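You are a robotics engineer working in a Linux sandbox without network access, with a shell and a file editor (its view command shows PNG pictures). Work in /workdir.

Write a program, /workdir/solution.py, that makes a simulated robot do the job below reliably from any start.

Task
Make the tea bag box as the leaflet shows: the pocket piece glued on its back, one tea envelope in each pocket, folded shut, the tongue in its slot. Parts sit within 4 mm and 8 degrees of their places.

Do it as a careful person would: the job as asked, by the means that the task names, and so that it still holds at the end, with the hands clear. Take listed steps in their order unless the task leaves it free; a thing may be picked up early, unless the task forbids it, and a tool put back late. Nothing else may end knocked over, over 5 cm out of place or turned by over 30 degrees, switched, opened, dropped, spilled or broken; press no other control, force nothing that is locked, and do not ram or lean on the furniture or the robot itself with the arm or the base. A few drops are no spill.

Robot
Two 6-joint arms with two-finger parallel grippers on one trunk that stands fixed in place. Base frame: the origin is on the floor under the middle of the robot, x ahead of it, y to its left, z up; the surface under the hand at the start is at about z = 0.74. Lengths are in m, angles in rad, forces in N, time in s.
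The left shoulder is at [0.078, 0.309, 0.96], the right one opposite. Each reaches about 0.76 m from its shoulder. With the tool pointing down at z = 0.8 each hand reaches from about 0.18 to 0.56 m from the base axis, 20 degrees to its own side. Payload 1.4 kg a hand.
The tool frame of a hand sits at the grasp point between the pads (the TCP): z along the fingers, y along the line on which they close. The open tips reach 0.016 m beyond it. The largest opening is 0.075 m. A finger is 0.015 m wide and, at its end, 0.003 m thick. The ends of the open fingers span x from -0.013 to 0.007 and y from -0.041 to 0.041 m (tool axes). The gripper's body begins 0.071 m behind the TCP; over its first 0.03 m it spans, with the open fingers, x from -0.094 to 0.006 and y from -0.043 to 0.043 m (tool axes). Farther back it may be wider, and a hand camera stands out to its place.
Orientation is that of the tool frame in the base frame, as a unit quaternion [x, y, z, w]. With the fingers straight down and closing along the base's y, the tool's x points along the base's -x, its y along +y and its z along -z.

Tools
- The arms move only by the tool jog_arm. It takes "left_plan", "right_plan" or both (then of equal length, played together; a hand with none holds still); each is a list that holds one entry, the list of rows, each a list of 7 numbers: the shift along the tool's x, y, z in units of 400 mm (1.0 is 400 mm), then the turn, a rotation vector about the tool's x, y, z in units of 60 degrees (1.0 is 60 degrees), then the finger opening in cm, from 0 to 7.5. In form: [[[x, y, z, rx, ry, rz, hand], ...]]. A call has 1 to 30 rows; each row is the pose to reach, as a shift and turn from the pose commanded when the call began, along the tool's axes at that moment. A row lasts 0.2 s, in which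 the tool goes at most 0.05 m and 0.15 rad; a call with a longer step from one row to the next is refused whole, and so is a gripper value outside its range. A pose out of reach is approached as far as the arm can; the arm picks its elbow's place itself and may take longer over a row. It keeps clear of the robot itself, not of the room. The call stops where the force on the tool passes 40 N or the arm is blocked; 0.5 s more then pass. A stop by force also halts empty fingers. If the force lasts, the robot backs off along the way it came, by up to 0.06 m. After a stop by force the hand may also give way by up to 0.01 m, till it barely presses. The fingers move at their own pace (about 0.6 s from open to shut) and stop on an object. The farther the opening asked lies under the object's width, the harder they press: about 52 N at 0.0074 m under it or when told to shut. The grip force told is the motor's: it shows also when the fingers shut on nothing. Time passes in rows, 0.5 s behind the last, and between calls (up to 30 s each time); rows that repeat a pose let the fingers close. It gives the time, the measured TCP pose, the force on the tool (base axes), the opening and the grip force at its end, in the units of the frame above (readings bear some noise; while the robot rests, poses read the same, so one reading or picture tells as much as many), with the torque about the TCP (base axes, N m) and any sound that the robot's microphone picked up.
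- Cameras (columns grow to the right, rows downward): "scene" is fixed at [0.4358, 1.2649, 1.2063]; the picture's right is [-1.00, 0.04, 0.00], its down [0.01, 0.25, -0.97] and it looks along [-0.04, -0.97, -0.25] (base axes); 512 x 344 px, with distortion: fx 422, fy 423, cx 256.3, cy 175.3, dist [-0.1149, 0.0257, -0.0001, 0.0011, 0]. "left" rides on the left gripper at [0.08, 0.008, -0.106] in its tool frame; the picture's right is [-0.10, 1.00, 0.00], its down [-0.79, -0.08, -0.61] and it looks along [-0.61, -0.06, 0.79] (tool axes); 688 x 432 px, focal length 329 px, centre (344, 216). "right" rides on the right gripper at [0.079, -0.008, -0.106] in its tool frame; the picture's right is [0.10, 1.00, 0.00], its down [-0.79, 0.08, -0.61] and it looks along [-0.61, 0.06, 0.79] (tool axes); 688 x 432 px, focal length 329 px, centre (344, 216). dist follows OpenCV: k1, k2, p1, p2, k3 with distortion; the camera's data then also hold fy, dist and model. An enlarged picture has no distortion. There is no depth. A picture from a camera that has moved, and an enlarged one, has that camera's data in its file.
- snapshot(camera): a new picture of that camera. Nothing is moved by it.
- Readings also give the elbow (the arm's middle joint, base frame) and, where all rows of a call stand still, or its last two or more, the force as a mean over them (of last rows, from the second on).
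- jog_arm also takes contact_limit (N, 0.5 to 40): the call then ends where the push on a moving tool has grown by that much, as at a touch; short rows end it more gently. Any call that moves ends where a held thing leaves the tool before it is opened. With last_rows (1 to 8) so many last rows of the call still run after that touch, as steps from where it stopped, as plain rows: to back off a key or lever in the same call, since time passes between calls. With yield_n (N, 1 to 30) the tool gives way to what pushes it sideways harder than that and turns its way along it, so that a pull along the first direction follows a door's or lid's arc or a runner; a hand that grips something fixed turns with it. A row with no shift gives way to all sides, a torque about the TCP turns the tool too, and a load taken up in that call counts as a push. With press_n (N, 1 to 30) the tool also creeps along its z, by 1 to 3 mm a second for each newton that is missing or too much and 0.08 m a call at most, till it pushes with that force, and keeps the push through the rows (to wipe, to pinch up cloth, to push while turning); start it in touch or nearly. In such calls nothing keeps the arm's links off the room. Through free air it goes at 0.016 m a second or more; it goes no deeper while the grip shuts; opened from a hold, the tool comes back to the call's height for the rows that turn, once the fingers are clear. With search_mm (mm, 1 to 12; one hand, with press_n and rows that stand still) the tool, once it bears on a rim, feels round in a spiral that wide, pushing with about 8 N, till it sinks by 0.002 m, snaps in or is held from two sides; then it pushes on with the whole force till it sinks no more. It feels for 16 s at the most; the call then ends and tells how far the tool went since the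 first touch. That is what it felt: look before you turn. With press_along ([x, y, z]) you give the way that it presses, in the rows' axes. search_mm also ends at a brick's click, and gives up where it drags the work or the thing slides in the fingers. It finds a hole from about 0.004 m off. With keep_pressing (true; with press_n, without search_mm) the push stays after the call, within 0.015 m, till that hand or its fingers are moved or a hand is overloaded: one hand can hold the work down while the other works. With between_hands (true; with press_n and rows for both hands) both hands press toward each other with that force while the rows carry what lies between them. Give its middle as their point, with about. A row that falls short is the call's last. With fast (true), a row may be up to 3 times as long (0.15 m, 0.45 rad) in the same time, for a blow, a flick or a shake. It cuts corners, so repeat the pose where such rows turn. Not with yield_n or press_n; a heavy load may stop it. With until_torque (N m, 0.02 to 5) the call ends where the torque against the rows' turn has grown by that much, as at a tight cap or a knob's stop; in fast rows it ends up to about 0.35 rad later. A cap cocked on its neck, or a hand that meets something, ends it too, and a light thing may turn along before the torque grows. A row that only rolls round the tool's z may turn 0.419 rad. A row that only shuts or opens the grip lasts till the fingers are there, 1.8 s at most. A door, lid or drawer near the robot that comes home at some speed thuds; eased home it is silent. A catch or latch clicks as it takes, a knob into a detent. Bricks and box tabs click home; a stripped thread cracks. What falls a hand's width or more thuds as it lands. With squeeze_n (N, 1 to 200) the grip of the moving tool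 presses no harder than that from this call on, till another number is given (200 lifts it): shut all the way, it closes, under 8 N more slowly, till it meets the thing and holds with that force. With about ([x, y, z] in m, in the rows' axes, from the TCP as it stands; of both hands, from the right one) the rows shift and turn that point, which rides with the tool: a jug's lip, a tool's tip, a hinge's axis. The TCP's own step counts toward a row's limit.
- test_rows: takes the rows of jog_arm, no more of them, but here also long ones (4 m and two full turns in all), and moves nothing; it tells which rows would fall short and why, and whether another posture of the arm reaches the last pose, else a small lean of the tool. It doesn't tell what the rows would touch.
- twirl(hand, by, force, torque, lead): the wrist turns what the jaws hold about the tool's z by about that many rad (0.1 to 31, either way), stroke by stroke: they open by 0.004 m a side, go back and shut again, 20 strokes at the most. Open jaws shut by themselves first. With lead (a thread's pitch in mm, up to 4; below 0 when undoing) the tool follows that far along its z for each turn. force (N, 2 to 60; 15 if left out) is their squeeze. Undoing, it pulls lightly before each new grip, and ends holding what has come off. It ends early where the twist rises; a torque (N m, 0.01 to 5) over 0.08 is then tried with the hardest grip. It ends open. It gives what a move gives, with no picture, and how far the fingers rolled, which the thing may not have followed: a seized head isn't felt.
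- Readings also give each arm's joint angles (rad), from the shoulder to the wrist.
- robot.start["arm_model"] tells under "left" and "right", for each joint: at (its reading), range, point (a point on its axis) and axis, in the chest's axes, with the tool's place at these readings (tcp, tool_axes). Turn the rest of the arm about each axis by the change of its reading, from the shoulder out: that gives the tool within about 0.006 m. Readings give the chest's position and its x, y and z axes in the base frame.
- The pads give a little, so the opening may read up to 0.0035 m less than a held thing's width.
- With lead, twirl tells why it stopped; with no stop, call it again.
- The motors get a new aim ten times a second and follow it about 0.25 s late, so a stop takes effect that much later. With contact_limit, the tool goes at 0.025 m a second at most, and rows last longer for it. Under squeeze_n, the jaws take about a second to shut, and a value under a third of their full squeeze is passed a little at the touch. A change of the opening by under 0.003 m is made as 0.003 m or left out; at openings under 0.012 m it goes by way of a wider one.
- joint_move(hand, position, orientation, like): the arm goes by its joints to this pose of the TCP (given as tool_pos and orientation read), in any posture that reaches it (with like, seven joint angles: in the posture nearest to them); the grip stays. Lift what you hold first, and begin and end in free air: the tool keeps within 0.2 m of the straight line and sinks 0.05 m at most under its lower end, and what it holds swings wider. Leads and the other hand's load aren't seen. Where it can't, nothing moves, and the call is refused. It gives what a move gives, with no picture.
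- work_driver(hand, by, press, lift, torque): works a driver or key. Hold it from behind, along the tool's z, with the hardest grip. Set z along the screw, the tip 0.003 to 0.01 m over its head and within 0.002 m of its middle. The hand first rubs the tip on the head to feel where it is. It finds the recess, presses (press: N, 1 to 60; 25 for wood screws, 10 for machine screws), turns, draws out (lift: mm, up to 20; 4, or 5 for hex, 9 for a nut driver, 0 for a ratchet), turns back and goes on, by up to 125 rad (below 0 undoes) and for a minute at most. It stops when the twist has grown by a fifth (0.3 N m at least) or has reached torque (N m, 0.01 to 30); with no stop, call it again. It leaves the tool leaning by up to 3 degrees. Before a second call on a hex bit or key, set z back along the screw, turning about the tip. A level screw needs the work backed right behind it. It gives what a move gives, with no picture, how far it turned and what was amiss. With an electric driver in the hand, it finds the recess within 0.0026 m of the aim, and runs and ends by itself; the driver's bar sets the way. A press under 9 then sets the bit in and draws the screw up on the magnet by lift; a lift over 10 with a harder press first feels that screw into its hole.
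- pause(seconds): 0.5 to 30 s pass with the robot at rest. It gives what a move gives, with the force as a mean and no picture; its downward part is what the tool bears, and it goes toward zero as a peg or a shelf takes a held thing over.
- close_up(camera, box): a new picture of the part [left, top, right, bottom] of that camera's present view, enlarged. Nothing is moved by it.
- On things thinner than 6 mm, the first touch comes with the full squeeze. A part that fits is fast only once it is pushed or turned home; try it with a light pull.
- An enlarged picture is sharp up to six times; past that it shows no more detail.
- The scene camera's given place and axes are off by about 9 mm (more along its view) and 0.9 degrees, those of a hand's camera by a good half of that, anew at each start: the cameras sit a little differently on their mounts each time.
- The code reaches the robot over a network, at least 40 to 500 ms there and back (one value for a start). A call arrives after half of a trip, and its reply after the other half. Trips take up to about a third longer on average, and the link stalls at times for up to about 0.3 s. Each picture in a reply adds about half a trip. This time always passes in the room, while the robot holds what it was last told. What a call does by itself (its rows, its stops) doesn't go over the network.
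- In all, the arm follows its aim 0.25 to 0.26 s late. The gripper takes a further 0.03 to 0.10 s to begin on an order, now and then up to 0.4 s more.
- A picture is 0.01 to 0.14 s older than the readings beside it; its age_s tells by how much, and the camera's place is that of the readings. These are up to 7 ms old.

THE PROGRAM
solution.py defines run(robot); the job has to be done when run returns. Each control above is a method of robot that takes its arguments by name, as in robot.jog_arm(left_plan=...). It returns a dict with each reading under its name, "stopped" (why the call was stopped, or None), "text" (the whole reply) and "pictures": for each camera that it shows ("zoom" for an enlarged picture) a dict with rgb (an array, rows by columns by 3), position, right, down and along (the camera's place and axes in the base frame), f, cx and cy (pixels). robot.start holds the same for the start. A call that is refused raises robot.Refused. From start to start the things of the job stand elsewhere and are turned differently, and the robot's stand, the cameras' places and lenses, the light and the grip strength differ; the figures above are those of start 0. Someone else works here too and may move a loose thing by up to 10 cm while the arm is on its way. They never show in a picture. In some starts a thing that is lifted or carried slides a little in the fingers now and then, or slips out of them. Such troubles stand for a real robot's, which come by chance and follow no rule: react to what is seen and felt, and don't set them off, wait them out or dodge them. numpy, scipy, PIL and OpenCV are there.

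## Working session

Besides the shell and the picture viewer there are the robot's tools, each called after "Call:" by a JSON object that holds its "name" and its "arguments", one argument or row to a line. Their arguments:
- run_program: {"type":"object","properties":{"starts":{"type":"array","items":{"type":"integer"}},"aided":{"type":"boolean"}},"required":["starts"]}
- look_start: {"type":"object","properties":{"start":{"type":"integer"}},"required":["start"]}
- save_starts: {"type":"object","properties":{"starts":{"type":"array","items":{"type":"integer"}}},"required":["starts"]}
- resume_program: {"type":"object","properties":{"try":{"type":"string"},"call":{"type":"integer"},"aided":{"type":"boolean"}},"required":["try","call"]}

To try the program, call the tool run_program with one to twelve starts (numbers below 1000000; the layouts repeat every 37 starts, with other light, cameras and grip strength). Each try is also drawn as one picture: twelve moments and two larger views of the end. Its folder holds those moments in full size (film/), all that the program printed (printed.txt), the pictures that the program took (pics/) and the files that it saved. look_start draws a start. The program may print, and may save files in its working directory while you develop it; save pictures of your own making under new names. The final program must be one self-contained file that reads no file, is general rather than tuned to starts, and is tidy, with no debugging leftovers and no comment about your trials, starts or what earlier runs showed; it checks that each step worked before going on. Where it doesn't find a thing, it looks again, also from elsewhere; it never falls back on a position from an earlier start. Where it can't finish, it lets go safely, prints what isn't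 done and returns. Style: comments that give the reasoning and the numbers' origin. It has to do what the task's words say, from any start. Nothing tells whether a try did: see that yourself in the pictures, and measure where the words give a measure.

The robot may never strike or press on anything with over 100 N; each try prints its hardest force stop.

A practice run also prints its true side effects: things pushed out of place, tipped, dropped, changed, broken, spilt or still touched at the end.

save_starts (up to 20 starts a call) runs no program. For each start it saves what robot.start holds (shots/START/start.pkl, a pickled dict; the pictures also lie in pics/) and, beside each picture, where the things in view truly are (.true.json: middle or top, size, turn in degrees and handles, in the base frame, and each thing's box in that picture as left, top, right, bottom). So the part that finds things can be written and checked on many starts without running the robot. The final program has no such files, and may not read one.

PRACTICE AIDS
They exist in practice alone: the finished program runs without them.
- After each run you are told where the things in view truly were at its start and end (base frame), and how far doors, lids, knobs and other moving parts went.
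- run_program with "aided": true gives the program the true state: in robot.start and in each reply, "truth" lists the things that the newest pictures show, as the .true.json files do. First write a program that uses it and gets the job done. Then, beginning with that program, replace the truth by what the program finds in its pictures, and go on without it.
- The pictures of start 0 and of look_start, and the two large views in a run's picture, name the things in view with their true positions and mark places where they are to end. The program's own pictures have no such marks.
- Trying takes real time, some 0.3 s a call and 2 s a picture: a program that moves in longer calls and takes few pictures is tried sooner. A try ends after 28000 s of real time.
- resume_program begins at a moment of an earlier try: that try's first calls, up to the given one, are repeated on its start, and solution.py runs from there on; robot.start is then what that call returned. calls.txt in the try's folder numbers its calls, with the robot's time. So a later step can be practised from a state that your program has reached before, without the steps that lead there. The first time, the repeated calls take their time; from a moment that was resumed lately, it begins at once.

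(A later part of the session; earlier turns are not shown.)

```bash
cd /workdir && cat src/e_room.py
```

```text
# ------------------------------------------------------------------------------------------------
# The room. The robot does not keep clear of it by itself, so each thing is kept as a block.
# ------------------------------------------------------------------------------------------------
def block(pose, points):
    """The block round some points of a frame: (pose of its middle, half sizes)."""
    low, high = np.min(points, 0), np.max(points, 0)
    return pose @ Pose((low + high) / 2), (high - low) / 2


def first_good(options, ease, what):
    """The first option with an ease of 1, or else the best."""
    best = (0.15, None)
    for option in options:
        best = max(best, (ease(option), option), key=lambda entry: entry[0])
        if best[0] >= 1:
            break
    note("  ease", what, best[0])  # DEV
    if best[1] is None:
        raise Trouble(f"no room to {what}")
    return best[1]


def apart(balls, others):
    """The distances between two sets of balls (x, y, z, radius)."""
    return np.linalg.norm(balls[:, None, :3] - others[:, :3], axis=2) - others[:, 3] - balls[:, 3:]


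class Room:
    def __init__(self, arms):
        self.arms = arms
        # The plate that the arms stand on, as the cameras show it.
        self.blocks = {"plate": block(Pose(), [(-0.3, -0.45, 0.7), (0.16, 0.45, 0.87)])}

    def gap(self, balls, without=(), beside=None):
        """The least distance from these balls to the table, the blocks and another set of balls."""
        gaps = [] if "table" in without else [balls[:, 2] - TABLE - balls[:, 3]]
        for name, (pose, half) in self.blocks.items():
            if name not in without:
                out = np.abs(pose.inv() @ balls[:, :3]) - half
                gaps.append(np.linalg.norm(np.maximum(out, 0), axis=1) + np.minimum(out.max(1), 0) - balls[:, 3])
        return min(np.min(gaps), np.inf if beside is None else apart(balls, beside).min())

    def other(self, arm):
        return self.arms["left" if arm.hand == "right" else "right"]

    def beside(self, arm):
        """The other arm with 35 mm added all round, for poses in which the hands need not be close."""
        return self.other(arm).bulk() + vec(0, 0, 0, 35)

    def ease(self, arm, poses, near=(), opening=None, beside=None):
        """How comfortably the arm takes all these poses: 1 stands for 0.1 rad left in every joint
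        and 15 mm round the hand, and below 0 a pose is out of reach or touches something. The
        fingers and their load may come close to the things named in near. If the box is among them, it is
        left out altogether, so that places to which it is yet to be taken can be rated."""
        least = np.inf
        for pose in poses:
            least = min(least, arm.room(pose) / 0.1)
            if least <= 0:
                return least
        for pose in poses:
            body, fingers = arm.balls(arm.joints_for(pose), opening)
            least = min(least, self.gap(body, {"box"} & set(near), beside) / 0.015, self.gap(fingers, near, beside) / 0.015)
            if least <= 0:
                break
        return least

    def way(self, arm, pose):
        """Joint readings by which the arm gets to a pose. At either end it rises as far as it must to keep clear of
        the room, and swings outward to keep clear of the other arm: the robot may refuse to bring them within 60 mm."""
        beside, ends = self.other(arm).bulk(), (arm.joints_for(arm.goal), arm.joints_for(pose))
        opening, outward = max(arm.width, arm.opening / 100), np.eye(6)[0] * np.sign(arm.chain.base[1]) * arm.chain.signs[0]

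        def gaps(q):
            """20 mm is ample for both."""
            balls = np.concatenate(arm.balls(q, opening))
            return np.array([self.gap(balls), 0.02 + (apart(balls, beside).min() - 0.07) / 2])

        def raised(q, height):
            """Straight up, and as far back toward the arm's base as its reach asks for."""
            at = arm.tool(q)
            for back in (0, 0.03, 0.06, 0.1, 0.15, 0.2):
                above = at.shifted(Z * height + unit((arm.chain.base - at.p) * (1, 1, 0)) * back)
                if arm.room(above) > 0.02:
                    return arm.joints_for(above)
            return np.clip(q - np.array([0, 3, 0, 0, 0, 0]) * height, *arm.chain.limits.T)

        def exits(q):
            """(cost, stations) for the ways of leaving an end."""
            for height in (0, 0.03, 0.07, 0.12, 0.18):
                stations = [q, raised(q, height)] if height else [q]
                yield height, stations
                yield height + 0.1, stations + [stations[-1] + 0.35 * outward]

        if gaps(ends[1])[1] < min(0.008, gaps(ends[0])[1]):
            raise Trouble(f"the other arm is in the {arm.hand} hand's way")
        wanted, best = np.minimum(0.02, np.minimum(*map(gaps, ends)) - (0.002, 0.001)), (-np.inf, None)
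        for _, way in sorted(((a + b, out + home[::-1]) for a, out in exits(ends[0]) for b, home in exits(ends[1])), key=lambda entry: entry[0]):
            spare = np.inf
            for q in (a + (b - a) * s for a, b in zip(way, way[1:]) for s in np.linspace(0, 1, int(np.abs(b - a).max() / 0.06) + 3)):
                # Away from the ends a full 20 mm is asked for, since things may not be quite where they seem.
                away = min(np.linalg.norm(arm.chain.forward(q).p - arm.chain.forward(end).p) for end in ends)
                spare = min(spare, *(gaps(q) - np.minimum(0.02, wanted + (max(0, away - 0.02) / 4, 0))))
                if spare < best[0] + 0.001:
                    break
            else:
                best = (spare, way)
            if best[0] >= 0:
                break
        if best[0] < -0.012:
            raise Trouble(f"no clear way for the {arm.hand} hand")
        return best[1][1:]

    def give_way(self, arm):
        """Move 30 mm straight away from the other arm, but not downward."""
        own, other = arm.bulk(), self.other(arm).bulk()
        i, j = np.unravel_index(apart(own, other).argmin(), (len(own), len(other)))
        away = arm.goal.shifted(0.03 * unit(np.maximum((own[i] - other[j])[:3], (-1, -1, 0))))
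        return self.ease(arm, [away]) > 0 and arm.go(away)

    def travel(self, arm, pose, step=0.035):
        """Take the arm by its joints to a pose."""
        for _ in range(4):
            way, arm.trim = self.way(arm, pose), np.zeros(6)
            if arm.through(way, step):
                arm.goal = pose
                return
            if not (arm.refused and self.give_way(arm)):
                break
        raise Trouble(f"the {arm.hand} hand was stopped on its way")
```

```bash
cd /workdir && cat src/g_handle.py src/d_arm.py
```

```text
# ------------------------------------------------------------------------------------------------
# Taking, carrying and laying down. A grip is the tool's pose in the thing's frame.
# ------------------------------------------------------------------------------------------------
# For each thing: its parts with their colours, the squeeze (N; light, since card buckles) and the opening that it gives.
HANDLING = {"piece": ([(PIECE, "card")], 8, 0.0676), "box": ([(BOX, "card")], 8, 0.0676),
            "bottle": ([(BOTTLE, "pale"), (NOZZLE, "green"), (BAND, "green")], 28, 0.0288),
            **{colour: ([(ENVELOPE, colour)], 5, 0.0556) for colour in ORDER}}
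PAD_STIFFNESS = 52 / 0.0074     # N for each metre that the opening is asked under a thing's width
SUPPORTS = ("glue board", "holder", "rack", "bars -90", "bars 0", "bars 90")        # what things stand on or in


def grip_at(part, point, yaw, pitch):
    """The pose with these angles at which a part of the tool (TOE, say) is at a point."""
    R = pointing(yaw, pitch)
    return Pose(point - R @ part, R)


def back(distance):
    return Pose(Z * -distance)


def hinged(point, degrees):
    """A turn about the y axis through a point; positive takes what lies beyond it in +x down."""
    R = about(Y, degrees)
    return Pose(point - R @ point, R)


def dotted(points):
    """Points all over the block round a thing, for telling whether it is clear of other things."""
    low, high = points.min(0), points.max(0)
    axes = [np.linspace(a, b, int((b - a) / 0.03) + 2) for a, b in zip(low, high)]
    return np.stack(np.meshgrid(*axes), -1).reshape(-1, 3)


class Hands(Bench):
    def __init__(self, robot):
        super().__init__(robot)
        self.held = {}      # the name of each thing in a hand: (the hand, its pose in the tool's frame)
        self.pictured = {}  # and the picture in which that was measured
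        self.taken_from = None      # where the last of them lay

    def clear_of(self, points, without):
        """How far points are from all other things, and from the table's near and right-hand edges."""
        inside = points[:, :2] - (self.edge, self.room.blocks["rack"][0].p[1] - 0.3)
        return min(inside.min(), self.room.gap(np.c_[points, np.zeros(len(points))], ("table", *without)))

    def grip_ease(self, arm, name, pose, grip):
        tool, near = pose @ grip, () if pose.R[2, 2] > 0.7 and name != "bottle" else SUPPORTS
        return self.room.ease(arm, [tool, tool @ back(0.06), tool.shifted(Z * 0.04)], (name, "table", *near), 0.075)

    def approach(self, arm, name, grips, gap):
        """Bring the open hand up to a thing, looking on the way, since it may have been moved. The hand
        stops short by gap of the first of the grips that is within easy reach. Returns that grip."""
        arm.opening = 7.5
        for _ in range(4):
            grip = first_good(grips, lambda g: self.grip_ease(arm, name, self.where[name], g), f"take the {name}")
            self.room.travel(arm, self.where[name] @ grip @ back(0.06))
            if self.sight(self.look(arm), name) < 0.01:
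                break
        else:
            raise Trouble(f"the {name} does not keep its place")
        for _ in range(4):
            arm.creep(self.where[name] @ grip @ back(gap), step=0.02)
            arm.settle()
            if self.sight(self.look(arm), name) > 0.015:
                raise Trouble(f"the {name} has been moved")
            miss = arm.pose.inv() @ self.where[name] @ grip @ back(gap)
            if abs(miss.p[1]) < 0.001 and np.linalg.norm(miss.p) < 0.003:
                break
        return grip

    def lies_flat(self, name):
        return self.where[name].R[2, 2] > 0.7

    def take(self, arm, name, grips):
        """Take a thing by one of these grips and lift it clear."""
        if name in ORDER and self.lies_flat(name):
            # It is only 5 mm thick, so the open fingers feel for the table on either side of it.
            grip = self.approach(arm, name, grips, 0.02)
            arm.creep((self.where[name] @ grip).shifted(Z * 0.004), step=0.008)
            arm.settle()
            if not arm.press(2, 0.012):
                raise Trouble("the fingers have not met the table")
            note("  table at", (arm.pose @ TOE)[2] / MM, arm.force)  # DEV
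            arm.go(arm.goal.shifted(Z * -0.001))
        else:
            grip = self.approach(arm, name, grips, 0.035)
            arm.creep(self.where[name] @ grip, step=0.011)
        self.close_on(arm, name)
        arm.go(arm.goal.shifted(Z * 0.03), step=0.009)

    def close_on(self, arm, name):
        """The limit on the squeeze is passed at the touch, enough to dent card. So the opening that is asked for
        is itself only as narrow as gives 5 N more than the limit."""
        _, squeeze, width = HANDLING[name]
        arm.fingers(100 * (width - (squeeze + 5) / PAD_STIFFNESS), squeeze_n=squeeze)
        note("  shut on", name, arm.width, arm.squeeze, arm.force)  # DEV
        if not arm.gripping or abs(arm.width - width) > 0.004:
            raise Trouble(f"the fingers have missed the {name}")
        held, self.taken_from = arm.pose.inv() @ self.where[name], self.where[name]
        self.held[name] = (arm.hand, held.shifted(-Y * held.p[1]))      # the fingers have centred it
        self.put(name, None)
        self.pictured.pop(name, None)
        arm.load = held @ dotted(self.whole(name))

    def marks(self, name):
        return [(shape, BOX.folded(self.angles) if shape is BOX else shape.points, colour) for shape, colour in HANDLING[name][0]]

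    def whole(self, name):
        return np.concatenate([points for _, points, _ in self.marks(name)])

    def has_slid(self, name, view):
        """Whether a held thing sits otherwise than when it was last measured."""
        hand, held = self.held[name]
        arm, (shape, points, _) = self.arms[hand], self.marks(name)[0]
        if not arm.gripping:
            raise Trouble(f"the {name} has slipped out")
        return name not in self.pictured or not unmoved(self.pictured[name], view, view.silhouette(shape, held @ points, arm.mount()))

    def check_held(self, name, view=None):
        """Measure how a thing sits in the fingers now. Returns how far it has slid."""
        hand, before = self.held[name]
        arm, points = self.arms[hand], self.whole(name)
        view = view or self.look(arm)
        if not self.has_slid(name, view):
            return 0.0
        held, share = locate_held(view, self.marks(name), before)
        note("  held", name, share, held, held.minus(before)[:3] / MM, np.degrees(held.minus(before)[3:]))  # DEV
        if share < 0.4:
            raise Trouble(f"the {name} is not to be made out in the hand")
        self.held[name], self.pictured[name], arm.load = (hand, held), view, held @ dotted(points)
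        return np.linalg.norm(held @ points - before @ points, axis=1).max()

    def past(self, view, name):
        """A picture with a held thing left out."""
        for shape, points, _ in self.marks(name):
            view = view.without(shape, self.held[name][1] @ points, view.arm.mount())
        return view

    def look_past(self, name, other):
        """One picture for both a held thing and what it is brought to. Returns how far either was off."""
        view = self.look(self.arms[self.held[name][0]])
        slid = self.check_held(name, view)
        return max(slid, self.sight(self.past(view, name), other))

    def tool_for(self, name, pose):
        """The tool's pose that puts the held thing at a pose."""
        return pose @ self.held[name][1].inv()

    def let_go(self, name, pose, rise=0.06):
        """Open, note the thing at this pose and draw the hand back along its fingers."""
        arm = self.arms[self.held.pop(name)[0]]
        arm.fingers(7.5)
        arm.load = np.zeros((0, 3))
        self.put(name, pose)
        for away in (arm.goal @ back(rise), arm.goal.shifted(Z * rise), arm.goal @ back(rise / 2)):
            if arm.room(away) > 0:
                arm.go(away, step=0.012)
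                break

    def lay_down(self, name, aim, taker, next_grips):
        """Lay a held thing on its back, on a free spot near aim where the taker can take it again by
        one of next_grips. If it was taken upright, the wrist can seldom turn the whole right angle, so
        the thing is set aslant on its lower edge and pressed flat, turning between the pads."""
        hand, held = self.held[name]
        arm, points = self.arms[hand], self.whole(name)
        edge, footprint = np.array([points[:, 0].max(), 0, points[:, 2].min()]), dotted(points)
        pads = TIP - Z * 0.009

        def way(flat, tilt):
            """The tool keeps its angle while the pads go down in an arc; they stop above the table."""
            start = self.tool_for(name, flat @ hinged(edge, tilt))
            arc = [start.shifted(self.tool_for(name, flat @ hinged(edge, t)) @ pads - start @ pads)
                   for t in np.linspace(tilt, 0, 4)]
            return [p.shifted(Z * max(0, TABLE + 0.002 - (p @ np.array([TOE, HEEL]))[:, 2].min())) for p in arc]

        def ease(option):
            flat, tilt = option
            poses = way(flat, tilt)
            least = self.room.ease(arm, [poses[-1], poses[0], poses[0].shifted(Z * 0.03), poses[-1] @ back(0.05)], ("table",), 0.075)
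            return least if least < 0.15 else min(least, max(self.grip_ease(taker, name, flat, grip) for grip in next_grips))

        spots = [Pose((x, y, TABLE - edge[2]), about(Z, yaw)) for x, y, yaw in
                 np.random.default_rng(0).uniform((0.24, aim[1] - 0.3, -180), (0.5, aim[1] + 0.3, 180), (2500, 3))]
        spots = [p for p in spots if self.clear_of(p @ footprint, ()) > 0.012]
        options = sorted(((p, tilt) for p in spots for tilt in (5, 10, 25, 40, 50, 58, 66)),
                         key=lambda o: np.linalg.norm(o[0].p[:2] - aim) + 0.003 * o[1])
        load, arm.load = arm.load, np.zeros((0, 3))
        try:
            flat, tilt = first_good(options, ease, f"lay the {name} down")
        finally:
            arm.load = load
        note("  lay", flat, tilt)  # DEV
        self.room.travel(arm, way(flat, tilt)[0].shifted(Z * 0.03))
        self.check_held(name)
        arm.go(*way(flat, tilt), step=0.006)
        self.let_go(name, flat)
        self.sight(self.look(arm), name)

    def lay_ready(self, name, aim, taker, next_grips, standing_grips, lying_grips):
        """See to it that a thing lies where the taker can take it by one of next_grips."""
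        def ease(arm, grips):
            return max(self.grip_ease(arm, name, self.where[name], grip) for grip in grips)

        if name not in self.held:
            if self.lies_flat(name) and ease(taker, next_grips) > 0.3:
                return
            grips = lying_grips if self.lies_flat(name) else standing_grips
            arm = taker if ease(taker, grips) > 0.15 else self.room.other(taker)
            self.park(self.room.other(arm))
            self.take(arm, name, grips)
        arm = self.arms[self.held[name][0]]
        self.lay_down(name, aim, taker, next_grips)
        if arm is not taker:
            self.park(arm)


# ------------------------------------------------------------------------------------------------
# The arms. The readings come from the motors, so the true pose is modelled: an offset in each joint,
# a shift and tilt of the arm's foot, a shift and turn of the camera on its mount, a shift of the hand.
# Bench.calibrate finds these numbers; all poses outside this class are true poses.
# ------------------------------------------------------------------------------------------------
class Trouble(Exception):
    """A step has not worked, or cannot be done as things stand."""


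ERROR_SPREAD = np.r_[0.01, [0.04] * 5, [0.008] * 3, [0.015] * 2, [0.005] * 3, [0.008] * 3, 0.0015, 0.0015, 0.004]
# The joints give under the hand's weight, by so many rad for each metre of its lever (measured).
GIVE = np.array([0, 0.017, 0.014, 0.08, 0.09, 0])
FRICTION = 2.5      # N; in free air the upward force reads up to so much, from the joints' friction
# Balls (x, y, z, radius in mm, tool frame) that cover the hand's body, its motor and its camera.
HAND_BALLS = np.array([(x, y, -82, 27) for x in (-70, -44, -16) for y in (-26, 26)]
                      + [(-44, 0, z, 36) for z in (-115, -145, -175)]
                      + [(80, 0, -106, 25), (50, 0, -116, 14), (20, 0, -124, 14)]) * MM

FINGER_BALLS = np.array([(x, 0.8 * r, z, r) for x, z, r in (
    (-3, 11, 4), (-3, -5, 8), (-22, -8, 8), (-5, -30, 12), (-42, -30, 12), (-5, -50, 14), (-75, -52, 14))]) * MM


class Arm:
    clicks = 0          # how many have been heard
    refused = False     # whether the robot cut the last move short to keep clear of itself

    def __init__(self, robot, hand):
        self.robot, self.hand, self.chain = robot, hand, Chain(robot.start, hand)
        self.error = np.zeros(len(ERROR_SPREAD))
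        self.note(robot.start)
        picture = robot.start["pictures"][hand]
        axes = Rotation.from_matrix(np.transpose([picture["right"], picture["down"], picture["along"]])).as_matrix()
        self.given_mount = self.chain.forward(self.q).inv() @ Pose(picture["position"], axes)
        self.command = self.q           # the joint angles of the pose last commanded
        self.trim = np.zeros(6)         # what has to be commanded on top to arrive, in the joints
        self.goal = self.pose
        self.opening = 7.5 if self.width > 0.07 else 100 * self.width       # as commanded, cm
        self.load = np.zeros((0, 3))    # points of the held thing, in the tool's frame

    def note(self, reply):
        read = Pose(reply[self.hand + "_tool_pos"], Rotation.from_quat(reply[self.hand + "_orientation"]).as_matrix())
        self.q = self.chain.inverse(read)[0]
        self.width, self.squeeze = reply[self.hand + "_width"], reply[self.hand + "_gripper_force"]
        self.force, self.time = np.array(reply[self.hand + "_force"]), reply["time"]

    def offsets(self, q, error):
        """True minus read joint angles."""
        tool, points, axes = self.chain.forward(q, True)
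        lever = tool @ vec(-35, 0, -95) - points
        return error[:6] + GIVE * (lever[:, 0] * axes[:, 1] - lever[:, 1] * axes[:, 0])

    def foot(self, error):
        R = turn(np.r_[error[9:11], 0])
        return Pose(self.chain.base - R @ self.chain.base + error[6:9], R)

    def tool(self, q, error=None):
        error = self.error if error is None else error
        return self.foot(error) @ self.chain.forward(q + self.offsets(q, error)) @ Pose(error[17:])

    def mount(self, error=None):
        return self.given_mount.nudged((self.error if error is None else error)[11:17])

    def camera(self, q, error=None):
        return self.tool(q, error) @ self.mount(error)

    @property
    def pose(self):
        return self.tool(self.q)

    @property
    def gripping(self):
        return self.squeeze > 1.5 and self.width > 0.002

    def joints_for(self, pose):
        """The readings at which the tool truly has this pose."""
        q, room = self.chain.inverse(self.foot(self.error).inv() @ pose @ Pose(-self.error[17:]))
        if room < -0.1 or self.room(pose) < -0.01:
            raise Trouble(f"the {self.hand} hand cannot reach {pose}")
        return q - self.offsets(q, self.error)

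    def room(self, pose):
        """How far (rad) the pose is from the end of the arm's range, whichever way it is read."""
        q, room = self.chain.inverse(self.foot(self.error).inv() @ pose @ Pose(-self.error[17:]))
        q = q - self.error[:6]
        return min(room, np.min(q - self.chain.limits[:, 0]), np.min(self.chain.limits[:, 1] - q))

    def balls(self, q, opening=None):
        """Balls (x, y, z, radius) at these joint angles: those of the hand's body and the forearm,
        and those of the fingers and their load."""
        tool, points, _ = self.chain.forward(q + self.error[:6], True)
        tool, points = self.foot(self.error) @ tool @ Pose(self.error[17:]), self.foot(self.error) @ points
        half = (self.width if opening is None else opening) / 2
        fingers = np.r_[FINGER_BALLS + (0, half, 0, 0), (FINGER_BALLS + (0, half, 0, 0)) * (1, -1, 1, 1),
                        np.c_[self.load, np.zeros(len(self.load))]]
        links = [(*points[4], 0.042), (*points[3], 0.045)] + [
            (*(points[3] + (points[2] - points[3]) * s), 0.036) for s in (0.25, 0.5, 0.75, 1)]
        return np.r_[np.c_[tool @ HAND_BALLS[:, :3], HAND_BALLS[:, 3]], links], np.c_[tool @ fingers[:, :3], fingers[:, 3]]

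    def bulk(self):
        return np.concatenate(self.balls(self.q))

    def play(self, path, **options):
        """Command these joint angles, one a row. False if the call was stopped or fell short."""
        for first in range(0, len(path), 30):
            origin, part = self.chain.forward(self.command).inv(), path[first:first + 30]
            steps = [origin @ self.chain.forward(q) for q in part]
            rows = [[*map(float, step.p / 0.4), *map(float, rotvec(step.R) / np.radians(60)), float(self.opening)]
                    for step in steps]
            reply = self.robot.jog_arm(**{self.hand + "_plan": [rows]}, **options)
            self.note(reply)
            self.clicks += "heard: click" in reply["text"]
            self.refused = "out of reach" in reply["text"]
            if reply["stopped"] or self.refused:
                self.command, self.goal = self.q, self.pose
                return False
            self.command = part[-1]
        return True

    def through(self, joints, step=0.03, **options):
        """Pass through these joint readings, in rows of at most step and 0.12 rad (the limit is 0.15)."""
        path, low, high = [self.command], self.chain.limits[:, 0] + 0.005, self.chain.limits[:, 1] - 0.005
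        for q in joints:
            a, b = path[-1], np.clip(q + self.trim, low, high)
            poses = [self.chain.forward(a + (b - a) * s) for s in np.linspace(0, 1, 6)]
            moves = np.array([n.minus(p) for p, n in zip(poses, poses[1:])]) * 5
            rows = int(max(np.linalg.norm(moves[:, :3], axis=1).max() / step,
                           np.linalg.norm(moves[:, 3:], axis=1).max() / 0.12)) + 1
            path += [a + (b - a) * (i + 1) / rows for i in range(rows)]
        self.goal = self.tool(joints[-1])
        return self.play(path[1:], **options)

    def go(self, *poses, step=0.02, **options):
        """Straight lines from the last goal through these poses. False if the call was stopped."""
        joints, at = [], self.goal
        for pose in poses:
            d = pose.minus(at)
            count = int(max(np.linalg.norm(d[:3]) / step, np.linalg.norm(d[3:]) / 0.1) * 1.05) + 1
            joints += [self.joints_for(at.nudged(d * (i + 1) / count)) for i in range(count)]
            at = pose
        done = self.through(joints, step * 1.5, **options)
        if done:
            self.goal = poses[-1]
        return done

    def settle(self, within=0.0005, tries=5):
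        """The joints' friction leaves the tool off its goal: add what is missing to the command."""
        goal = self.goal
        for _ in range(tries):
            miss = goal.minus(self.pose)
            if np.linalg.norm(miss[:3]) < within and np.linalg.norm(miss[3:]) < within * 20:
                break
            self.trim = np.clip(self.trim + 0.8 * (self.joints_for(goal) - self.q), -0.025, 0.025)
            if not self.go(goal):
                break

    def alight(self, pose):
        """Come down to a pose from 10 mm above it, with every joint on the move. The friction then leaves the
        tool off by much the same each time, so that a few repeats bring it to within some tenths of a mm."""
        q = self.joints_for(pose)
        above = self.joints_for(pose.shifted(Z * 0.01)) - q
        above = np.where(above > -0.003, np.maximum(above, 0.015), np.minimum(above, -0.015))
        self.play([q + self.trim + above * s for s in (0.5, 1, 1, 0.75, 0.5, 0.25, 0, 0)])
        self.rest()
        self.goal, self.trim = pose, np.clip(self.trim + 0.4 * (q - self.q), -0.025, 0.025)

    def creep(self, *poses, step=0.006):
        """Along straight lines in short calls, each of which makes up for the lag of the one before."""
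        for pose in poses:
            start, d = self.goal, pose.minus(self.goal)
            count = int(max(np.linalg.norm(d[:3]) / step, np.linalg.norm(d[3:]) / (10 * step))) + 1
            for i in range(count):
                self.trim = np.clip(self.trim + 0.5 * (self.joints_for(self.goal) - self.q), -0.03, 0.03)
                if not self.go(start.nudged(d * (i + 1) / count), step=step / 2):
                    raise Trouble(f"the {self.hand} hand was stopped")

    def press(self, force, reach):
        """Step down until the tool pushes with this force; False if nothing is met within reach.
        The push lasts until the next move."""
        start = self.pose.p[2]
        while self.force[2] < force + FRICTION and start - self.pose.p[2] < reach and start - self.goal.p[2] < reach + 0.02:
            self.go(self.goal.shifted(Z * -0.0015))
        self.goal = Pose((*self.goal.p[:2], self.pose.p[2]), self.goal.R)
        return self.force[2] >= force + FRICTION

    def fingers(self, cm, **options):
        """Set the opening and wait until the fingers have stopped."""
        self.opening = cm
        for _ in range(8):
            before = self.width
            self.play([self.command] * 2, **options)
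            if abs(self.width - before) < 0.0003 if self.squeeze > 1.5 else abs(self.width - cm / 100) < 0.0012:
                break

    def rest(self):
        """The arm creeps on for a second or so after a move: wait until it stands."""
        for _ in range(6):
            before = self.q
            self.note(self.robot.pause(seconds=0.5))
            if np.abs(self.q - before).max() < 0.002:
                break

    def look(self):
        """A picture; it is older than its readings, so the arm has to be at rest."""
        self.rest()
        return View(self, self.robot.snapshot(camera=self.hand)["pictures"][self.hand])
```

```bash
cd /workdir && ls runs | tail -12; ./o 097_start18 220 | tail -60
```

```text
096_start2
096_start6
096_start9
097_start11
097_start14
097_start15
097_start16
097_start17
097_start18
097_start19
097_start9
098_start15
/workdir/runs/097_start18
#100 t167 calibrated ([353.8  56.9 741.5] mm, [ 0.   0.  16.7] deg) [ 0.66 1.09 11.3 ] [-0.01 0.04 0.18 -0.28] [-0.02 0. 0.12 0.3 ]
#100 t167   edge 0.146 [0.41 0.02]
#116 t190 DONE find the things box=[357.  61. 741.]/107.0/0 piece=[279. 310. 792.]/-74.0/90 envelope=[ 410. -249.  782.]/-99.0/90 envelope=[ 233. -220.  782.]/-99.0/90 envelope=[ 322. -235.  782.]/-99.0/90 glue=[417. 349
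#116 t190 == checkpoint s1
#118 t194    !! ["left hand out of reach, approached as far as the arm can: row 5 (row 5: the arm would meet the robot's body; short by 0.006 m and 0.0 rad)"]
#119 t195    !! ["left hand out of reach, approached as far as the arm can: row 1 (row 1: the arm would meet the robot's body; short by 0.014 m and 0.0 rad)"]
#119 t195 TROUBLE lay the pocket piece ready the left hand was stopped on its way box=[357.  61. 741.]/107.0/0 piece=[279. 310. 792.]/-74.0/90 envelope=[ 410. -249.  782.]/-99.0/90 envelope=[ 233. -220.  782.]/-99.0/90 e
#135 t214    !! ["left hand out of reach, approached as far as the arm can: row 4 (row 4: the arm would meet the robot's body; short by 0.008 m and 0.017 rad)"]
#136 t215    !! ["left hand out of reach, approached as far as the arm can: row 1 (row 1: the arm would meet the robot's body; short by 0.004 m and 0.0 rad)"]
#136 t215 TROUBLE lay the pocket piece ready the left hand was stopped on its way box=[357.  61. 741.]/107.0/0 piece=[279. 310. 792.]/-74.0/90 envelope=[ 410. -249.  782.]/-99.0/90 envelope=[ 233. -220.  782.]/-99.0/90 e
#152 t235    !! ["left hand out of reach, approached as far as the arm can: row 4 (row 4: the arm would meet the robot's body; short by 0.01 m and 0.017 rad)"]
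#153 t235    !! ["left hand out of reach, approached as far as the arm can: row 1 (row 1: the arm would meet the robot's body; short by 0.013 m and 0.0 rad)"]
#153 t235 TROUBLE lay the pocket piece ready the left hand was stopped on its way box=[357.  61. 741.]/107.0/0 piece=[279. 310. 792.]/-74.0/90 envelope=[ 410. -249.  782.]/-99.0/90 envelope=[ 233. -220.  782.]/-99.0/90 e
#169 t255    !! ["left hand out of reach, approached as far as the arm can: row 4 (row 4: the arm would meet the robot's body; short by 0.009 m and 0.017 rad)"]
#171 t256    !! ["left hand out of reach, approached as far as the arm can: row 1 (row 1: the arm would meet the robot's body; short by 0.008 m and 0.0 rad)"]
#172 t257    !! ["left hand out of reach, approached as far as the arm can: row 1 (row 1: the arm would meet the robot's body; short by 0.016 m and 0.0 rad)"]
#172 t257 TROUBLE lay the pocket piece ready the left hand was stopped on its way box=[357.  61. 741.]/107.0/0 piece=[279. 310. 792.]/-74.0/90 envelope=[ 410. -249.  782.]/-99.0/90 envelope=[ 233. -220.  782.]/-99.0/90 e
#187 t275    !! ["left hand out of reach, approached as far as the arm can: row 4 (row 4: the arm would meet the robot's body; short by 0.012 m and 0.035 rad)"]
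#188 t276    !! ["left hand out of reach, approached as far as the arm can: row 1 (row 1: the arm would meet the robot's body; short by 0.003 m and 0.0 rad)"]
#188 t276 TROUBLE lay the pocket piece ready the left hand was stopped on its way box=[357.  61. 741.]/107.0/0 piece=[279. 310. 792.]/-74.0/90 envelope=[ 410. -249.  782.]/-99.0/90 envelope=[ 233. -220.  782.]/-99.0/90 e
#196 t285 end cpu 32.3231
```

```bash
cd /workdir && ls runs/097_start18 | head -30; sed -n 112,122p runs/097_start18/calls.txt | cut -c1-900; cat dev0.py; cat devkit.py
```

```text
calls.txt
ck_s1.pkl
film
film.png
log.pkl
out.txt
pics
printed.txt
solution.py
112 186.7 s pause
113 186.7 s snapshot
114 189.0 s jog_arm
115 190.0 s pause
116 190.1 s snapshot
117 192.4 s jog_arm
118 194.0 s jog_arm
119 194.8 s jog_arm
120 195.8 s pause
121 196.8 s jog_arm
122 198.5 s jog_arm
# offline helpers
import pickle,json,glob,sys,os
OFFLINE=1
for f in sorted(glob.glob('/workdir/src/[a-y]_*.py')): exec(compile(open(f).read(),f,'exec'),globals())
_cwd=os.getcwd(); os.chdir('/tmp'); exec(open('/workdir/devkit.py').read()); os.chdir(_cwd)
def note(*a): print(*[(' '.join(str(x).split()) if isinstance(x,np.ndarray) else round(float(x),4) if isinstance(x,(float,np.floating)) else x) for x in a])
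class Fake:
    def __init__(s,st): s.start=st
def truth(s):
    T={}
    for f in glob.glob(f'/workdir/shots/{s}/pics/*.true.json'):
        d=json.load(open(f)); d=d['things'] if isinstance(d,dict) else d
        for t in d: T[t['name']+str(np.round(t['centre'][0],2)) if 'envelope' in t['name'] else t['name']]=t
    return T
def pic(f):
    c=json.load(open(f[:-4]+'.json')); c['rgb']=cv2.imread(f)[...,::-1].copy(); return c
def rundir(r): return sorted(glob.glob(f'/workdir/runs/{r}*'),key=len)[0]
def views(r,only=None):
    "call number -> View, with the arm as it was then"
    d=rundir(r); lg=pickle.load(open(d+'/log.pkl','rb')); out={}
    files=sorted((f for f in glob.glob(d+'/pics/*.png') if f.endswith(('left.png','right.png','zoom.png')) and '/000_' not in f),key=lambda f:int(os.path.basename(f).split('_')[0]))
    poss=np.array([json.load(open(f[:-4]+'.json'))['position'] for f in files]); k=0; last=None
    for v in lg['views']:
        d=np.linalg.norm(poss-v['pos'],axis=1); d[:k]+=1e-6; k=int(np.argmin(d)); f=files[k]; k+=1
        def make(v=v,f=f,whole=None):
            a=Arm.__new__(Arm); a.chain=Chain(lg['model'],v['hand']); vars(a).update(dec(v["arm"])); w=View(a,pic(f),whole); w.truth=v['truth']; w.file=f; return w
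        if not v.get('zoom'): last=make
        if only and v['n'] not in only: continue
        out[v['n']]=make(whole=last() if v.get('zoom') else None)
    return out
def job_at(r,tag): return restore(globals().get('Job',Bench),None,pickle.load(open(rundir(r)+f'/ck_{tag}.pkl','rb')))
def draw(view,shape,points,img=None,col=(0,255,255)):
    img=view.rgb.copy() if img is None else img
    for p in view.outline(shape,points,view.camera)[2]: cv2.circle(img,tuple(np.round(p).astype(int)),0,col,-1)
    return img
def show(imgs,cols=2,scale=1):
    imgs=[cv2.resize(i,None,fx=scale,fy=scale,interpolation=cv2.INTER_AREA if scale<1 else cv2.INTER_CUBIC) for i in imgs]
    while len(imgs)%cols: imgs.append(imgs[0]*0)
    cv2.imwrite('/tmp/m.png',np.vstack([np.hstack(imgs[i:i+cols]) for i in range(0,len(imgs),cols)])[...,::-1])
def fake(s):
    "a job whose things are where they truly are at start s"
    st=pickle.load(open(f'/workdir/shots/{s}/start.pkl','rb')); T=truth(s); job=Job(Fake(st))
    def P(t,z,R=np.eye(3),d=0): return Pose((*t['centre'][:2],z),about(Z,t['yaw']+d)@R)
    job.put('box',P(T['tea bag box'],.7415,d=-90))
    g=T['glue board']; G=P(g,.74,d=90); r=T['sachet board']; K=P(r,.74,d=90)
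    job.put('piece',G@Pose(vec(-57.6+18,0,52.5),about(Z,180)@UPRIGHT)); job.put('bottle',Pose(G@vec(85,0,20)))
    for n,u in(('green',90),('purple',0),('yellow',-90)): job.put(n,K@Pose(vec(u,0,42),about(Z,180)@UPRIGHT))
    job.note_boards(); job.edge=(G.p[0]+K.p[0])/2-.205; return job

# ---------------- DEV HARNESS ----------------
import pickle,base64,zlib,traceback,sys,time
np.set_printoptions(precision=2,suppress=True,linewidth=200)
_out=open('out.txt','w'); _R=[None]
def note(*a):
    r=_R[0]; print('#%d t%.0f'%(r.n,r.t),*[(' '.join(str(x).split()) if isinstance(x,np.ndarray) else round(float(x),4) if isinstance(x,(float,np.floating)) else x) for x in a],file=_out,flush=True)
class Log:
    def __init__(s,robot,n=0):
        s.r=robot; s.start=robot.start; s.Refused=robot.Refused; s.log=[]; s.n=n; s.t=robot.start.get('time',0); s.truth=robot.start.get('truth'); s.pics=0
    def __getattr__(s,name):
        def f(**kw):
            s.n+=1; r=getattr(s.r,name)(**kw); s.t=r.get('time',s.t)
            if r.get('truth'): s.truth=r['truth']
            ex=[l for l in r['text'].split('\n') if not l.startswith(('time','left','right','chest','taken','stops so far')) and 'times; it has' not in l or 'out of reach' in l]
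            if ex: note('   !!',ex)
            s.log.append((s.n,name,kw,{k:v for k,v in r.items() if k not in('pictures','text')})); return r
        return f
def things():
    T=_R[0].truth or []; return T['things'] if isinstance(T,dict) else T
def tr(*names):
    return ' '.join(t['name'].split()[-1]+'='+(str(t['now']) if 'now' in t else '%s/%s/%s'%(np.array(t['centre'])*1000,t.get('yaw'),t.get('tilt'))) for t in things() if any(t['name'].endswith(n) for n in names))
HING=('box','bottom','front','top','flap','tongue')
def enc(o):
    if isinstance(o,Pose): return ('POSE',o.p,o.R)
    if isinstance(o,dict): return {k:enc(v) for k,v in o.items()}
    if isinstance(o,(list,tuple)): return type(o)(enc(v) for v in o)
    return o
def dec(o):
    if isinstance(o,tuple) and len(o)==3 and isinstance(o[0],str) and o[0]=='POSE': return Pose(o[1],o[2])
    if isinstance(o,dict): return {k:dec(v) for k,v in o.items()}
    if isinstance(o,(list,tuple)): return type(o)(dec(v) for v in o)
    return o
def armstate(a): return enc({k:v for k,v in vars(a).items() if k not in('robot','chain')})
def ck(job,tag):
    st=dict(n=_R[0].n,t=_R[0].t,model=job.model_,arms={h:armstate(a) for h,a in job.arms.items()},blocks=enc(job.room.blocks),
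            job=enc({k:v for k,v in vars(job).items() if k not in('robot','arms','left','right','room','model_','pictured')}))
    pickle.dump(st,open(f'ck_{tag}.pkl','wb')); note('== checkpoint',tag)
def restore(cls,robot,st):
    job=cls.__new__(cls); job.robot=robot; job.arms={}; job.model_=st['model']
    for h in('left','right'):
        a=job.arms[h]=Arm.__new__(Arm); a.robot=robot; a.chain=Chain(st['model'],h); vars(a).update(dec(st['arms'][h]))
    job.left,job.right=job.arms['left'],job.arms['right']; job.room=Room(job.arms); job.room.blocks=dec(st['blocks']); vars(job).update(dec(st['job'])); job.pictured={}; return job
_views=[]
_vinit=View.__init__
def _vi(s,arm,picture,whole=None):
    _vinit(s,arm,picture,whole); _views.append(dict(n=_R[0].n,zoom=whole is not None,hand=arm.hand,arm=armstate(arm),pos=list(picture['position']),truth=_R[0].truth))
if 'OFFLINE' not in globals(): View.__init__=_vi
def scene(tag,p,w=70):
    robot=_R[0]; c=JOB[0].model_['scene']; d=np.array(p)-c['position']; z=d@c['along']; W,H=c['size']
    u=c['cx']+c['f']*(d@c['right'])/z; v=c['cy']+c['f']*(d@c['down'])/z; hh=w*H/W
    u=np.clip(u,w,W-w); v=np.clip(v,hh,H-hh)
    robot.close_up(camera='scene',box=[int(u-w),int(v-hh),int(u+w),int(v+hh)]); note(tag,tr(*HING))
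JOB=[None]
def run(robot):
    cls=globals().get('Job',Bench)
    if CHECKPOINT:
        st=pickle.loads(zlib.decompress(base64.b64decode(CHECKPOINT))); robot=_R[0]=Log(robot,st['n']); robot.t=st['t']; job=restore(cls,robot,st)
    else:
        robot=_R[0]=Log(robot); job=cls(robot); c=robot.start['pictures']['scene']
        job.model_={k:robot.start[k] for k in('arm_model','chest position','chest axes')}
        job.model_['scene']={**{k:v for k,v in c.items() if k!='rgb'},'size':c['rgb'].shape[1::-1]}
    JOB[0]=job
    try: main(job)
    except Exception: note('CRASH',traceback.format_exc())
    finally: note('end cpu',time.process_time()); pickle.dump({'model':job.model_,'log':robot.log,'views':_views},open('log.pkl','wb'))
def topview(job,arm=None):
    arm=arm or job.left; box=job.where['box']; c=box@vec(-82,0,0); ahead=heading(c-arm.chain.base)
    poses=[facing(c,pointing(ahead+y,p),d) for d in(.2,.23) for p in(-20,-10,0,10,20) for y in(0,20,-20,40,-40,60,-60,80,-80)]
    poses=sorted(poses,key=lambda p:np.linalg.norm((box.inv()@(p@arm.mount()).p-vec(-100,0,200))*(1,.6,.5)))
    job.room.travel(arm,first_good(poses,lambda p:job.room.ease(arm,[p]),'topview')); view=job.look(arm)
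    z=job.enlarge(view, box@(np.array([(u,v,0) for u in(-127,-40) for v in(-42,42)])*MM))
    b,s=locate([view],BOX,'card',box,(.003,.003,.003,.02,.02,.02)); z.hide(b@PIECE.points,None,3); b,s=locate([z],BLANK,'card',b,(.003,.003,.003,.02,.02,.02),(12,8,5,3,2)); o=[]
    for vs in (range(-35,-25),range(25,35)):
        us=np.arange(-48,-41,.05); px=z.pixels(b@(np.array([[(u,y,1.2) for u in us] for y in vs]).reshape(-1,3)*MM))
        g=gaussian_filter1d(map_coordinates(z.rgb[...,0].astype(float),[px[:,1],px[:,0]],order=1).reshape(len(vs),-1).mean(0),2,order=1); o+=[us[np.argmax(g)]+44.5,g.max()]
    note('PIECE OFFSET',round(s,2),'cam',b.inv()@view.camera.p/MM,'u',(o[0]+o[2])/2,'yaw',np.degrees((o[0]-o[2])/60),np.array(o[1::2]))
def edge(job,down=0):
    arm=job.left; view=job.look(arm); job.gauge_blank(view); b=job.where['box']; P=arm.pose@job.held['piece'][1]; o=[]
    h=1.2+(0 if down else (b.inv()@P@vec(-44.5,0,0))[2]/MM)
    z=job.enlarge(view,b@np.array([vec(-44.5,-39,h),vec(-44.5,39,h)]))
    for vs in (range(-35,-25),range(25,35)):
        us=np.arange(-48,-41,.05); px=z.pixels(b@(np.array([[(u,y,h) for u in us] for y in vs]).reshape(-1,3)*MM))
        g=gaussian_filter1d(map_coordinates(z.rgb[...,0].astype(float),[px[:,1],px[:,0]],order=1).reshape(len(vs),-1).mean(0),2,order=1); o+=[us[np.argmax(g)]+44.5,g.max()]
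    return np.array(o[::2])
def strip(job,down=0):
    arm=job.left; view=job.look(arm); job.gauge_blank(view); b=job.where['box']; P=arm.pose@job.held['piece'][1]; o=[]
    h=35.6+(0 if down else (b.inv()@P@vec(44.5,0,0))[2]/MM)
    z=job.enlarge(view,b@np.array([vec(44.5,-39,h),vec(44.5,39,h),vec(44.5,0,h-36)]))
    for vs in (range(-30,-20),range(20,30)):
        us=np.arange(38,51,.05); px=z.pixels(b@(np.array([[(u,y,h) for u in us] for y in vs]).reshape(-1,3)*MM))
        g=gaussian_filter1d(map_coordinates(z.rgb[...,0].astype(float),[px[:,1],px[:,0]],order=1).reshape(len(vs),-1).mean(0),2,order=1); o+=[us[np.argmin(g)]-44.5]
    return np.array(o)
```

```bash
cd /workdir && cat src/a_geom.py; cat src/l_job.py; grep -h "robot's body" runs/*/out.txt | cut -c1-170 | wc -l; grep -l "robot's body" runs/*/out.txt
```

```text
"""Make the tea bag box as the leaflet shows.

Both arms are first calibrated on pictures of the flat blank, and the other things are found. The left
hand dabs glue on the back panel, puts the bottle back and sets the pocket piece on the glue, watched by
the right hand's camera. The right hand puts the green, the yellow and the purple envelope into the
pockets. Then the bottom and the front are folded over, the tongue is creased, the top and the flap are
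folded over, and the tongue is tucked into its slot.

All that is known of the things' places comes from the hands' cameras. Lengths are in m, except in vec()
and where mm are named; angles are in degrees, except those of the joints and of fits.
"""
import contextlib
import copy
import itertools

import cv2
import numpy as np
from scipy.ndimage import gaussian_filter1d, map_coordinates
from scipy.optimize import least_squares
from scipy.spatial.transform import Rotation

MM = 0.001
X, Y, Z = np.eye(3)


def vec(*mm):
    """A vector in metres from millimetres."""
    return np.array(mm, float) * MM


def unit(v):
    return np.asarray(v, float) / np.linalg.norm(v)


def turn(v):
    """The rotation matrix of a rotation vector (Rodrigues)."""
    return cv2.Rodrigues(np.asarray(v, float))[0]


def about(axis, degrees):
    return turn(unit(axis) * np.radians(degrees))


def rotvec(R):
    return Rotation.from_matrix(R).as_rotvec()


def wrap(degrees):
    return (degrees + 180.0) % 360.0 - 180.0


def heading(v):
    return np.degrees(np.arctan2(v[1], v[0]))


class Pose:
    """A rigid placement. pose @ pose chains them, pose @ points maps points."""

    def __init__(self, p=(0, 0, 0), R=None):
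        self.p = np.array(p, float)
        self.R = np.eye(3) if R is None else np.array(R, float)

    def __matmul__(self, other):
        if isinstance(other, Pose):
            return Pose(self.R @ other.p + self.p, self.R @ other.R)
        return np.asarray(other) @ self.R.T + self.p

    def inv(self):
        return Pose(-self.R.T @ self.p, self.R.T)

    def shifted(self, d):
        return Pose(self.p + d, self.R)

    def nudged(self, x):
        """Shifted by x[:3] and turned by x[3:] about its own origin, both in the outer axes."""
        return Pose(self.p + x[:3], turn(x[3:6]) @ self.R)

    def minus(self, other):
        return np.r_[self.p - other.p, rotvec(self.R @ other.R.T)]

    @property
    def yaw(self):
        return heading(self.R[:, 0])

    def __repr__(self):
        return f"({np.round(self.p / MM, 1)} mm, {np.round(np.degrees(rotvec(self.R)), 1)} deg)"


def pointing(yaw, pitch=0.0, roll=0.0):
    """Tool axes: fingers down and the camera behind them for one who faces along yaw; pitch
    swings the fingertips forward, roll swings them to the left."""
    return about(Z, yaw) @ about(Y, -pitch) @ about(X, roll) @ np.diag([-1.0, 1.0, -1.0])


class Chain:
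    """An arm's kinematics, from robot.start["arm_model"]. The third of its seven joints is fixed."""
    MOVING = [0, 1, 3, 4, 5, 6]

    def __init__(self, start, hand):
        model = start["arm_model"][hand]
        chest = Pose(start["chest position"], np.array(start["chest axes"]).T)
        self.at = np.array(model["at"])[self.MOVING]
        self.limits = np.array(model["range"])[self.MOVING]
        self.points = chest @ np.array(model["point"])[self.MOVING]
        self.axes = np.array([unit(chest.R @ model["axis"][j]) for j in self.MOVING])
        u, _, vt = np.linalg.svd(np.array(model["tool_axes"]).T)
        self.tool = chest @ Pose(model["tcp"], u @ vt)
        # With the elbow and the wrist's yaw at a right angle and all else at zero, the upper arm
        # stands up and the hand points ahead: the link lengths for the inverse are read off there.
        tool, points, axes = self.forward([0, 0, np.pi / 2, 0, np.pi / 2, 0], True)
        self.base = points[0]
        self.signs = np.sign([axes[0, 2], axes[4, 2], axes[5, 0]])
        wrist = np.array([points[4, 0], self.base[1], points[3, 2]])
        self.wrist_in_tool = tool.inv() @ wrist
        self.shoulder = np.array([points[1, 0] - self.base[0], points[1, 2]])
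        self.upper = points[2, 2] - points[1, 2]
        fore = points[3] - points[2]
        self.fore, self.fore_bend = np.hypot(fore[0], fore[2]), np.arctan2(fore[2], fore[0])
        self.hand = wrist[0] - points[3, 0]

    def forward(self, q, with_joints=False):
        link, points, axes = Pose(), [], []
        for point, axis, angle in zip(self.points, self.axes, np.asarray(q) - self.at):
            points.append(link @ point)
            axes.append(link.R @ axis)
            R = turn(axis * angle)
            link = link @ Pose(point - R @ point, R)
        tool = link @ self.tool
        return (tool, np.array(points), np.array(axes)) if with_joints else tool

    def inverse(self, pose):
        """Joint angles (elbow up) and the least room that is left to a joint's limit or to the
        stretched arm, in rad; below zero the pose is out of reach."""
        wrist = pose @ self.wrist_in_tool - self.base
        swing = np.arctan2(wrist[1], wrist[0])
        R = turn(Z * -swing) @ pose.R
        dip, yaw = np.arctan2(-R[2, 2], R[0, 2]), np.arcsin(np.clip(R[1, 2], -1, 1))
        rest = (turn(Y * dip) @ turn(Z * yaw)).T @ R
        roll = np.arctan2(rest[2, 1], rest[1, 1])
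        ahead = np.hypot(wrist[0], wrist[1]) - self.hand * np.cos(dip) - self.shoulder[0]
        up = wrist[2] + self.base[2] + self.hand * np.sin(dip) - self.shoulder[1]
        cos = (ahead ** 2 + up ** 2 - self.upper ** 2 - self.fore ** 2) / (2 * self.upper * self.fore)
        bend = np.arccos(np.clip(cos, -1, 1))
        lean = np.arctan2(ahead, up) - np.arctan2(self.fore * np.sin(bend), self.upper + self.fore * np.cos(bend))
        elbow = bend + self.fore_bend
        q = np.array([swing * self.signs[0], lean, elbow, dip + np.pi / 2 - lean - elbow,
                      np.pi / 2 + yaw * self.signs[1], roll * self.signs[2]])
        stretch = bend - 0.25 if cos < 1 else -0.25 - (cos - 1) * 3
        return q, min(np.min(q - self.limits[:, 0]), np.min(self.limits[:, 1] - q), stretch)


# ------------------------------------------------------------------------------------------------
# The job. Each step starts from what is known of the things, so after some trouble the hands back off,
# the things are looked for anew, and the step is simply taken again.
# ------------------------------------------------------------------------------------------------
class Job(Folder):
    def steps(self):
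        """What each step does, the things that it needs, and the step."""
        return [("find the things", [], self.survey),
                ("lay the pocket piece ready", ["box", "piece"], self.lay_piece),
                ("spread the glue", ["box"], self.glue),
                ("set the pocket piece on the back", ["box", "piece"], self.join),
                *((f"put the {name} envelope in", ["box", name], lambda name=name: self.fill(name)) for name in ORDER),
                ("slide the envelopes home", ["box"], self.seat_envelopes),
                ("fold the box shut", ["box"], self.shut)]

    def join(self):
        """The bond is tried by the first lift of the box, so that belongs to this step."""
        if not self.glued:
            self.place_piece()
        self.present_box()

    def back_off(self):
        """Forget what has slipped out, and take both hands up and away from what they were at."""
        for arm in self.arms.values():
            arm.rest()
            for name in [name for name, (hand, _) in self.held.items() if hand == arm.hand]:
                if not arm.gripping:
                    del self.held[name]
                    arm.load = np.zeros((0, 3))
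            if not len(arm.load) and arm.opening > 0:
                arm.fingers(7.5)
            arm.goal, arm.trim = arm.pose, np.zeros(6)
            ways = [arm.goal.shifted(Z * 0.04), arm.goal @ back(0.04)]
            for away in ways if len(arm.load) else ways[::-1]:
                if arm.goal.p[2] < 0.9 and arm.room(away) > 0:
                    arm.go(away, step=0.008)
                    break

    def recover(self, names):
        self.back_off()
        self.angles[:TONGUE] = np.minimum(self.angles[:TONGUE], SPRUNG)
        if "box" in self.held:
            arm, pose = self.arms[self.held["box"][0]], self.arms[self.held["box"][0]].pose @ self.held["box"][1]
            places = sorted(self.places(), key=lambda p: np.linalg.norm(p.minus(pose) * (1, 1, 1, 0, 0, 0.1)))
            pose = first_good(places, lambda p: self.room.ease(arm, [self.tool_for("box", p)], ("table",)), "set the box down")
            self.carry_box(pose)
            self.set_down(pose)
        for arm in (self.left, self.right, self.left):      # either may be in the other's way
            with contextlib.suppress(Trouble):
                self.park(arm)
        free = [arm for arm in self.arms.values() if not len(arm.load)]
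        self.find([name for name in names if name not in self.held and not (name == "piece" and self.glued)], free)
        for arm in free:
            self.park(arm)

    def finish(self):
        """Whatever is still held is lowered until it rests and let go, and both hands are taken clear."""
        def release(name):
            arm = self.arms[self.held[name][0]]
            height = (arm.pose @ arm.load)[:, 2].min() - TABLE
            arm.go(arm.goal.shifted(Z * -height), step=0.005, contact_limit=6)
            self.let_go(name, None)

        for action, *arguments in [(self.back_off,), *((release, name) for name in self.held), (self.park, self.left), (self.park, self.right)]:
            with contextlib.suppress(Trouble, self.robot.Refused, KeyError):
                action(*arguments)

    def work(self, first=0):
        steps = self.steps()
        for k, (what, needs, step) in list(enumerate(steps))[first:]:
            for attempt in range(5):
                try:
                    if attempt:
                        self.recover(needs)
                    step()
                    note("DONE", what, tr("box", "piece", "envelope", "glue")); ck(self, f"s{k + 1}")  # DEV
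                    break
                except (Trouble, self.robot.Refused) as trouble:
                    note("TROUBLE", what, trouble, tr(*HING, "piece", "envelope", "glue"), traceback.format_exc().split("\n")[-6:-2])  # DEV
                    print(f"Trying to {what}: {trouble}.")
                    if k == 8 and attempt: return  # DEV
            else:
                print("Not done: " + "; ".join(what for what, _, _ in steps[k:]) + ".")
                break
        else:
            print("The box is made.")
        self.finish()


DEBUG = False; TOPVIEW = True  # DEV
12
runs/076_start6/out.txt
runs/097_start18/out.txt
```

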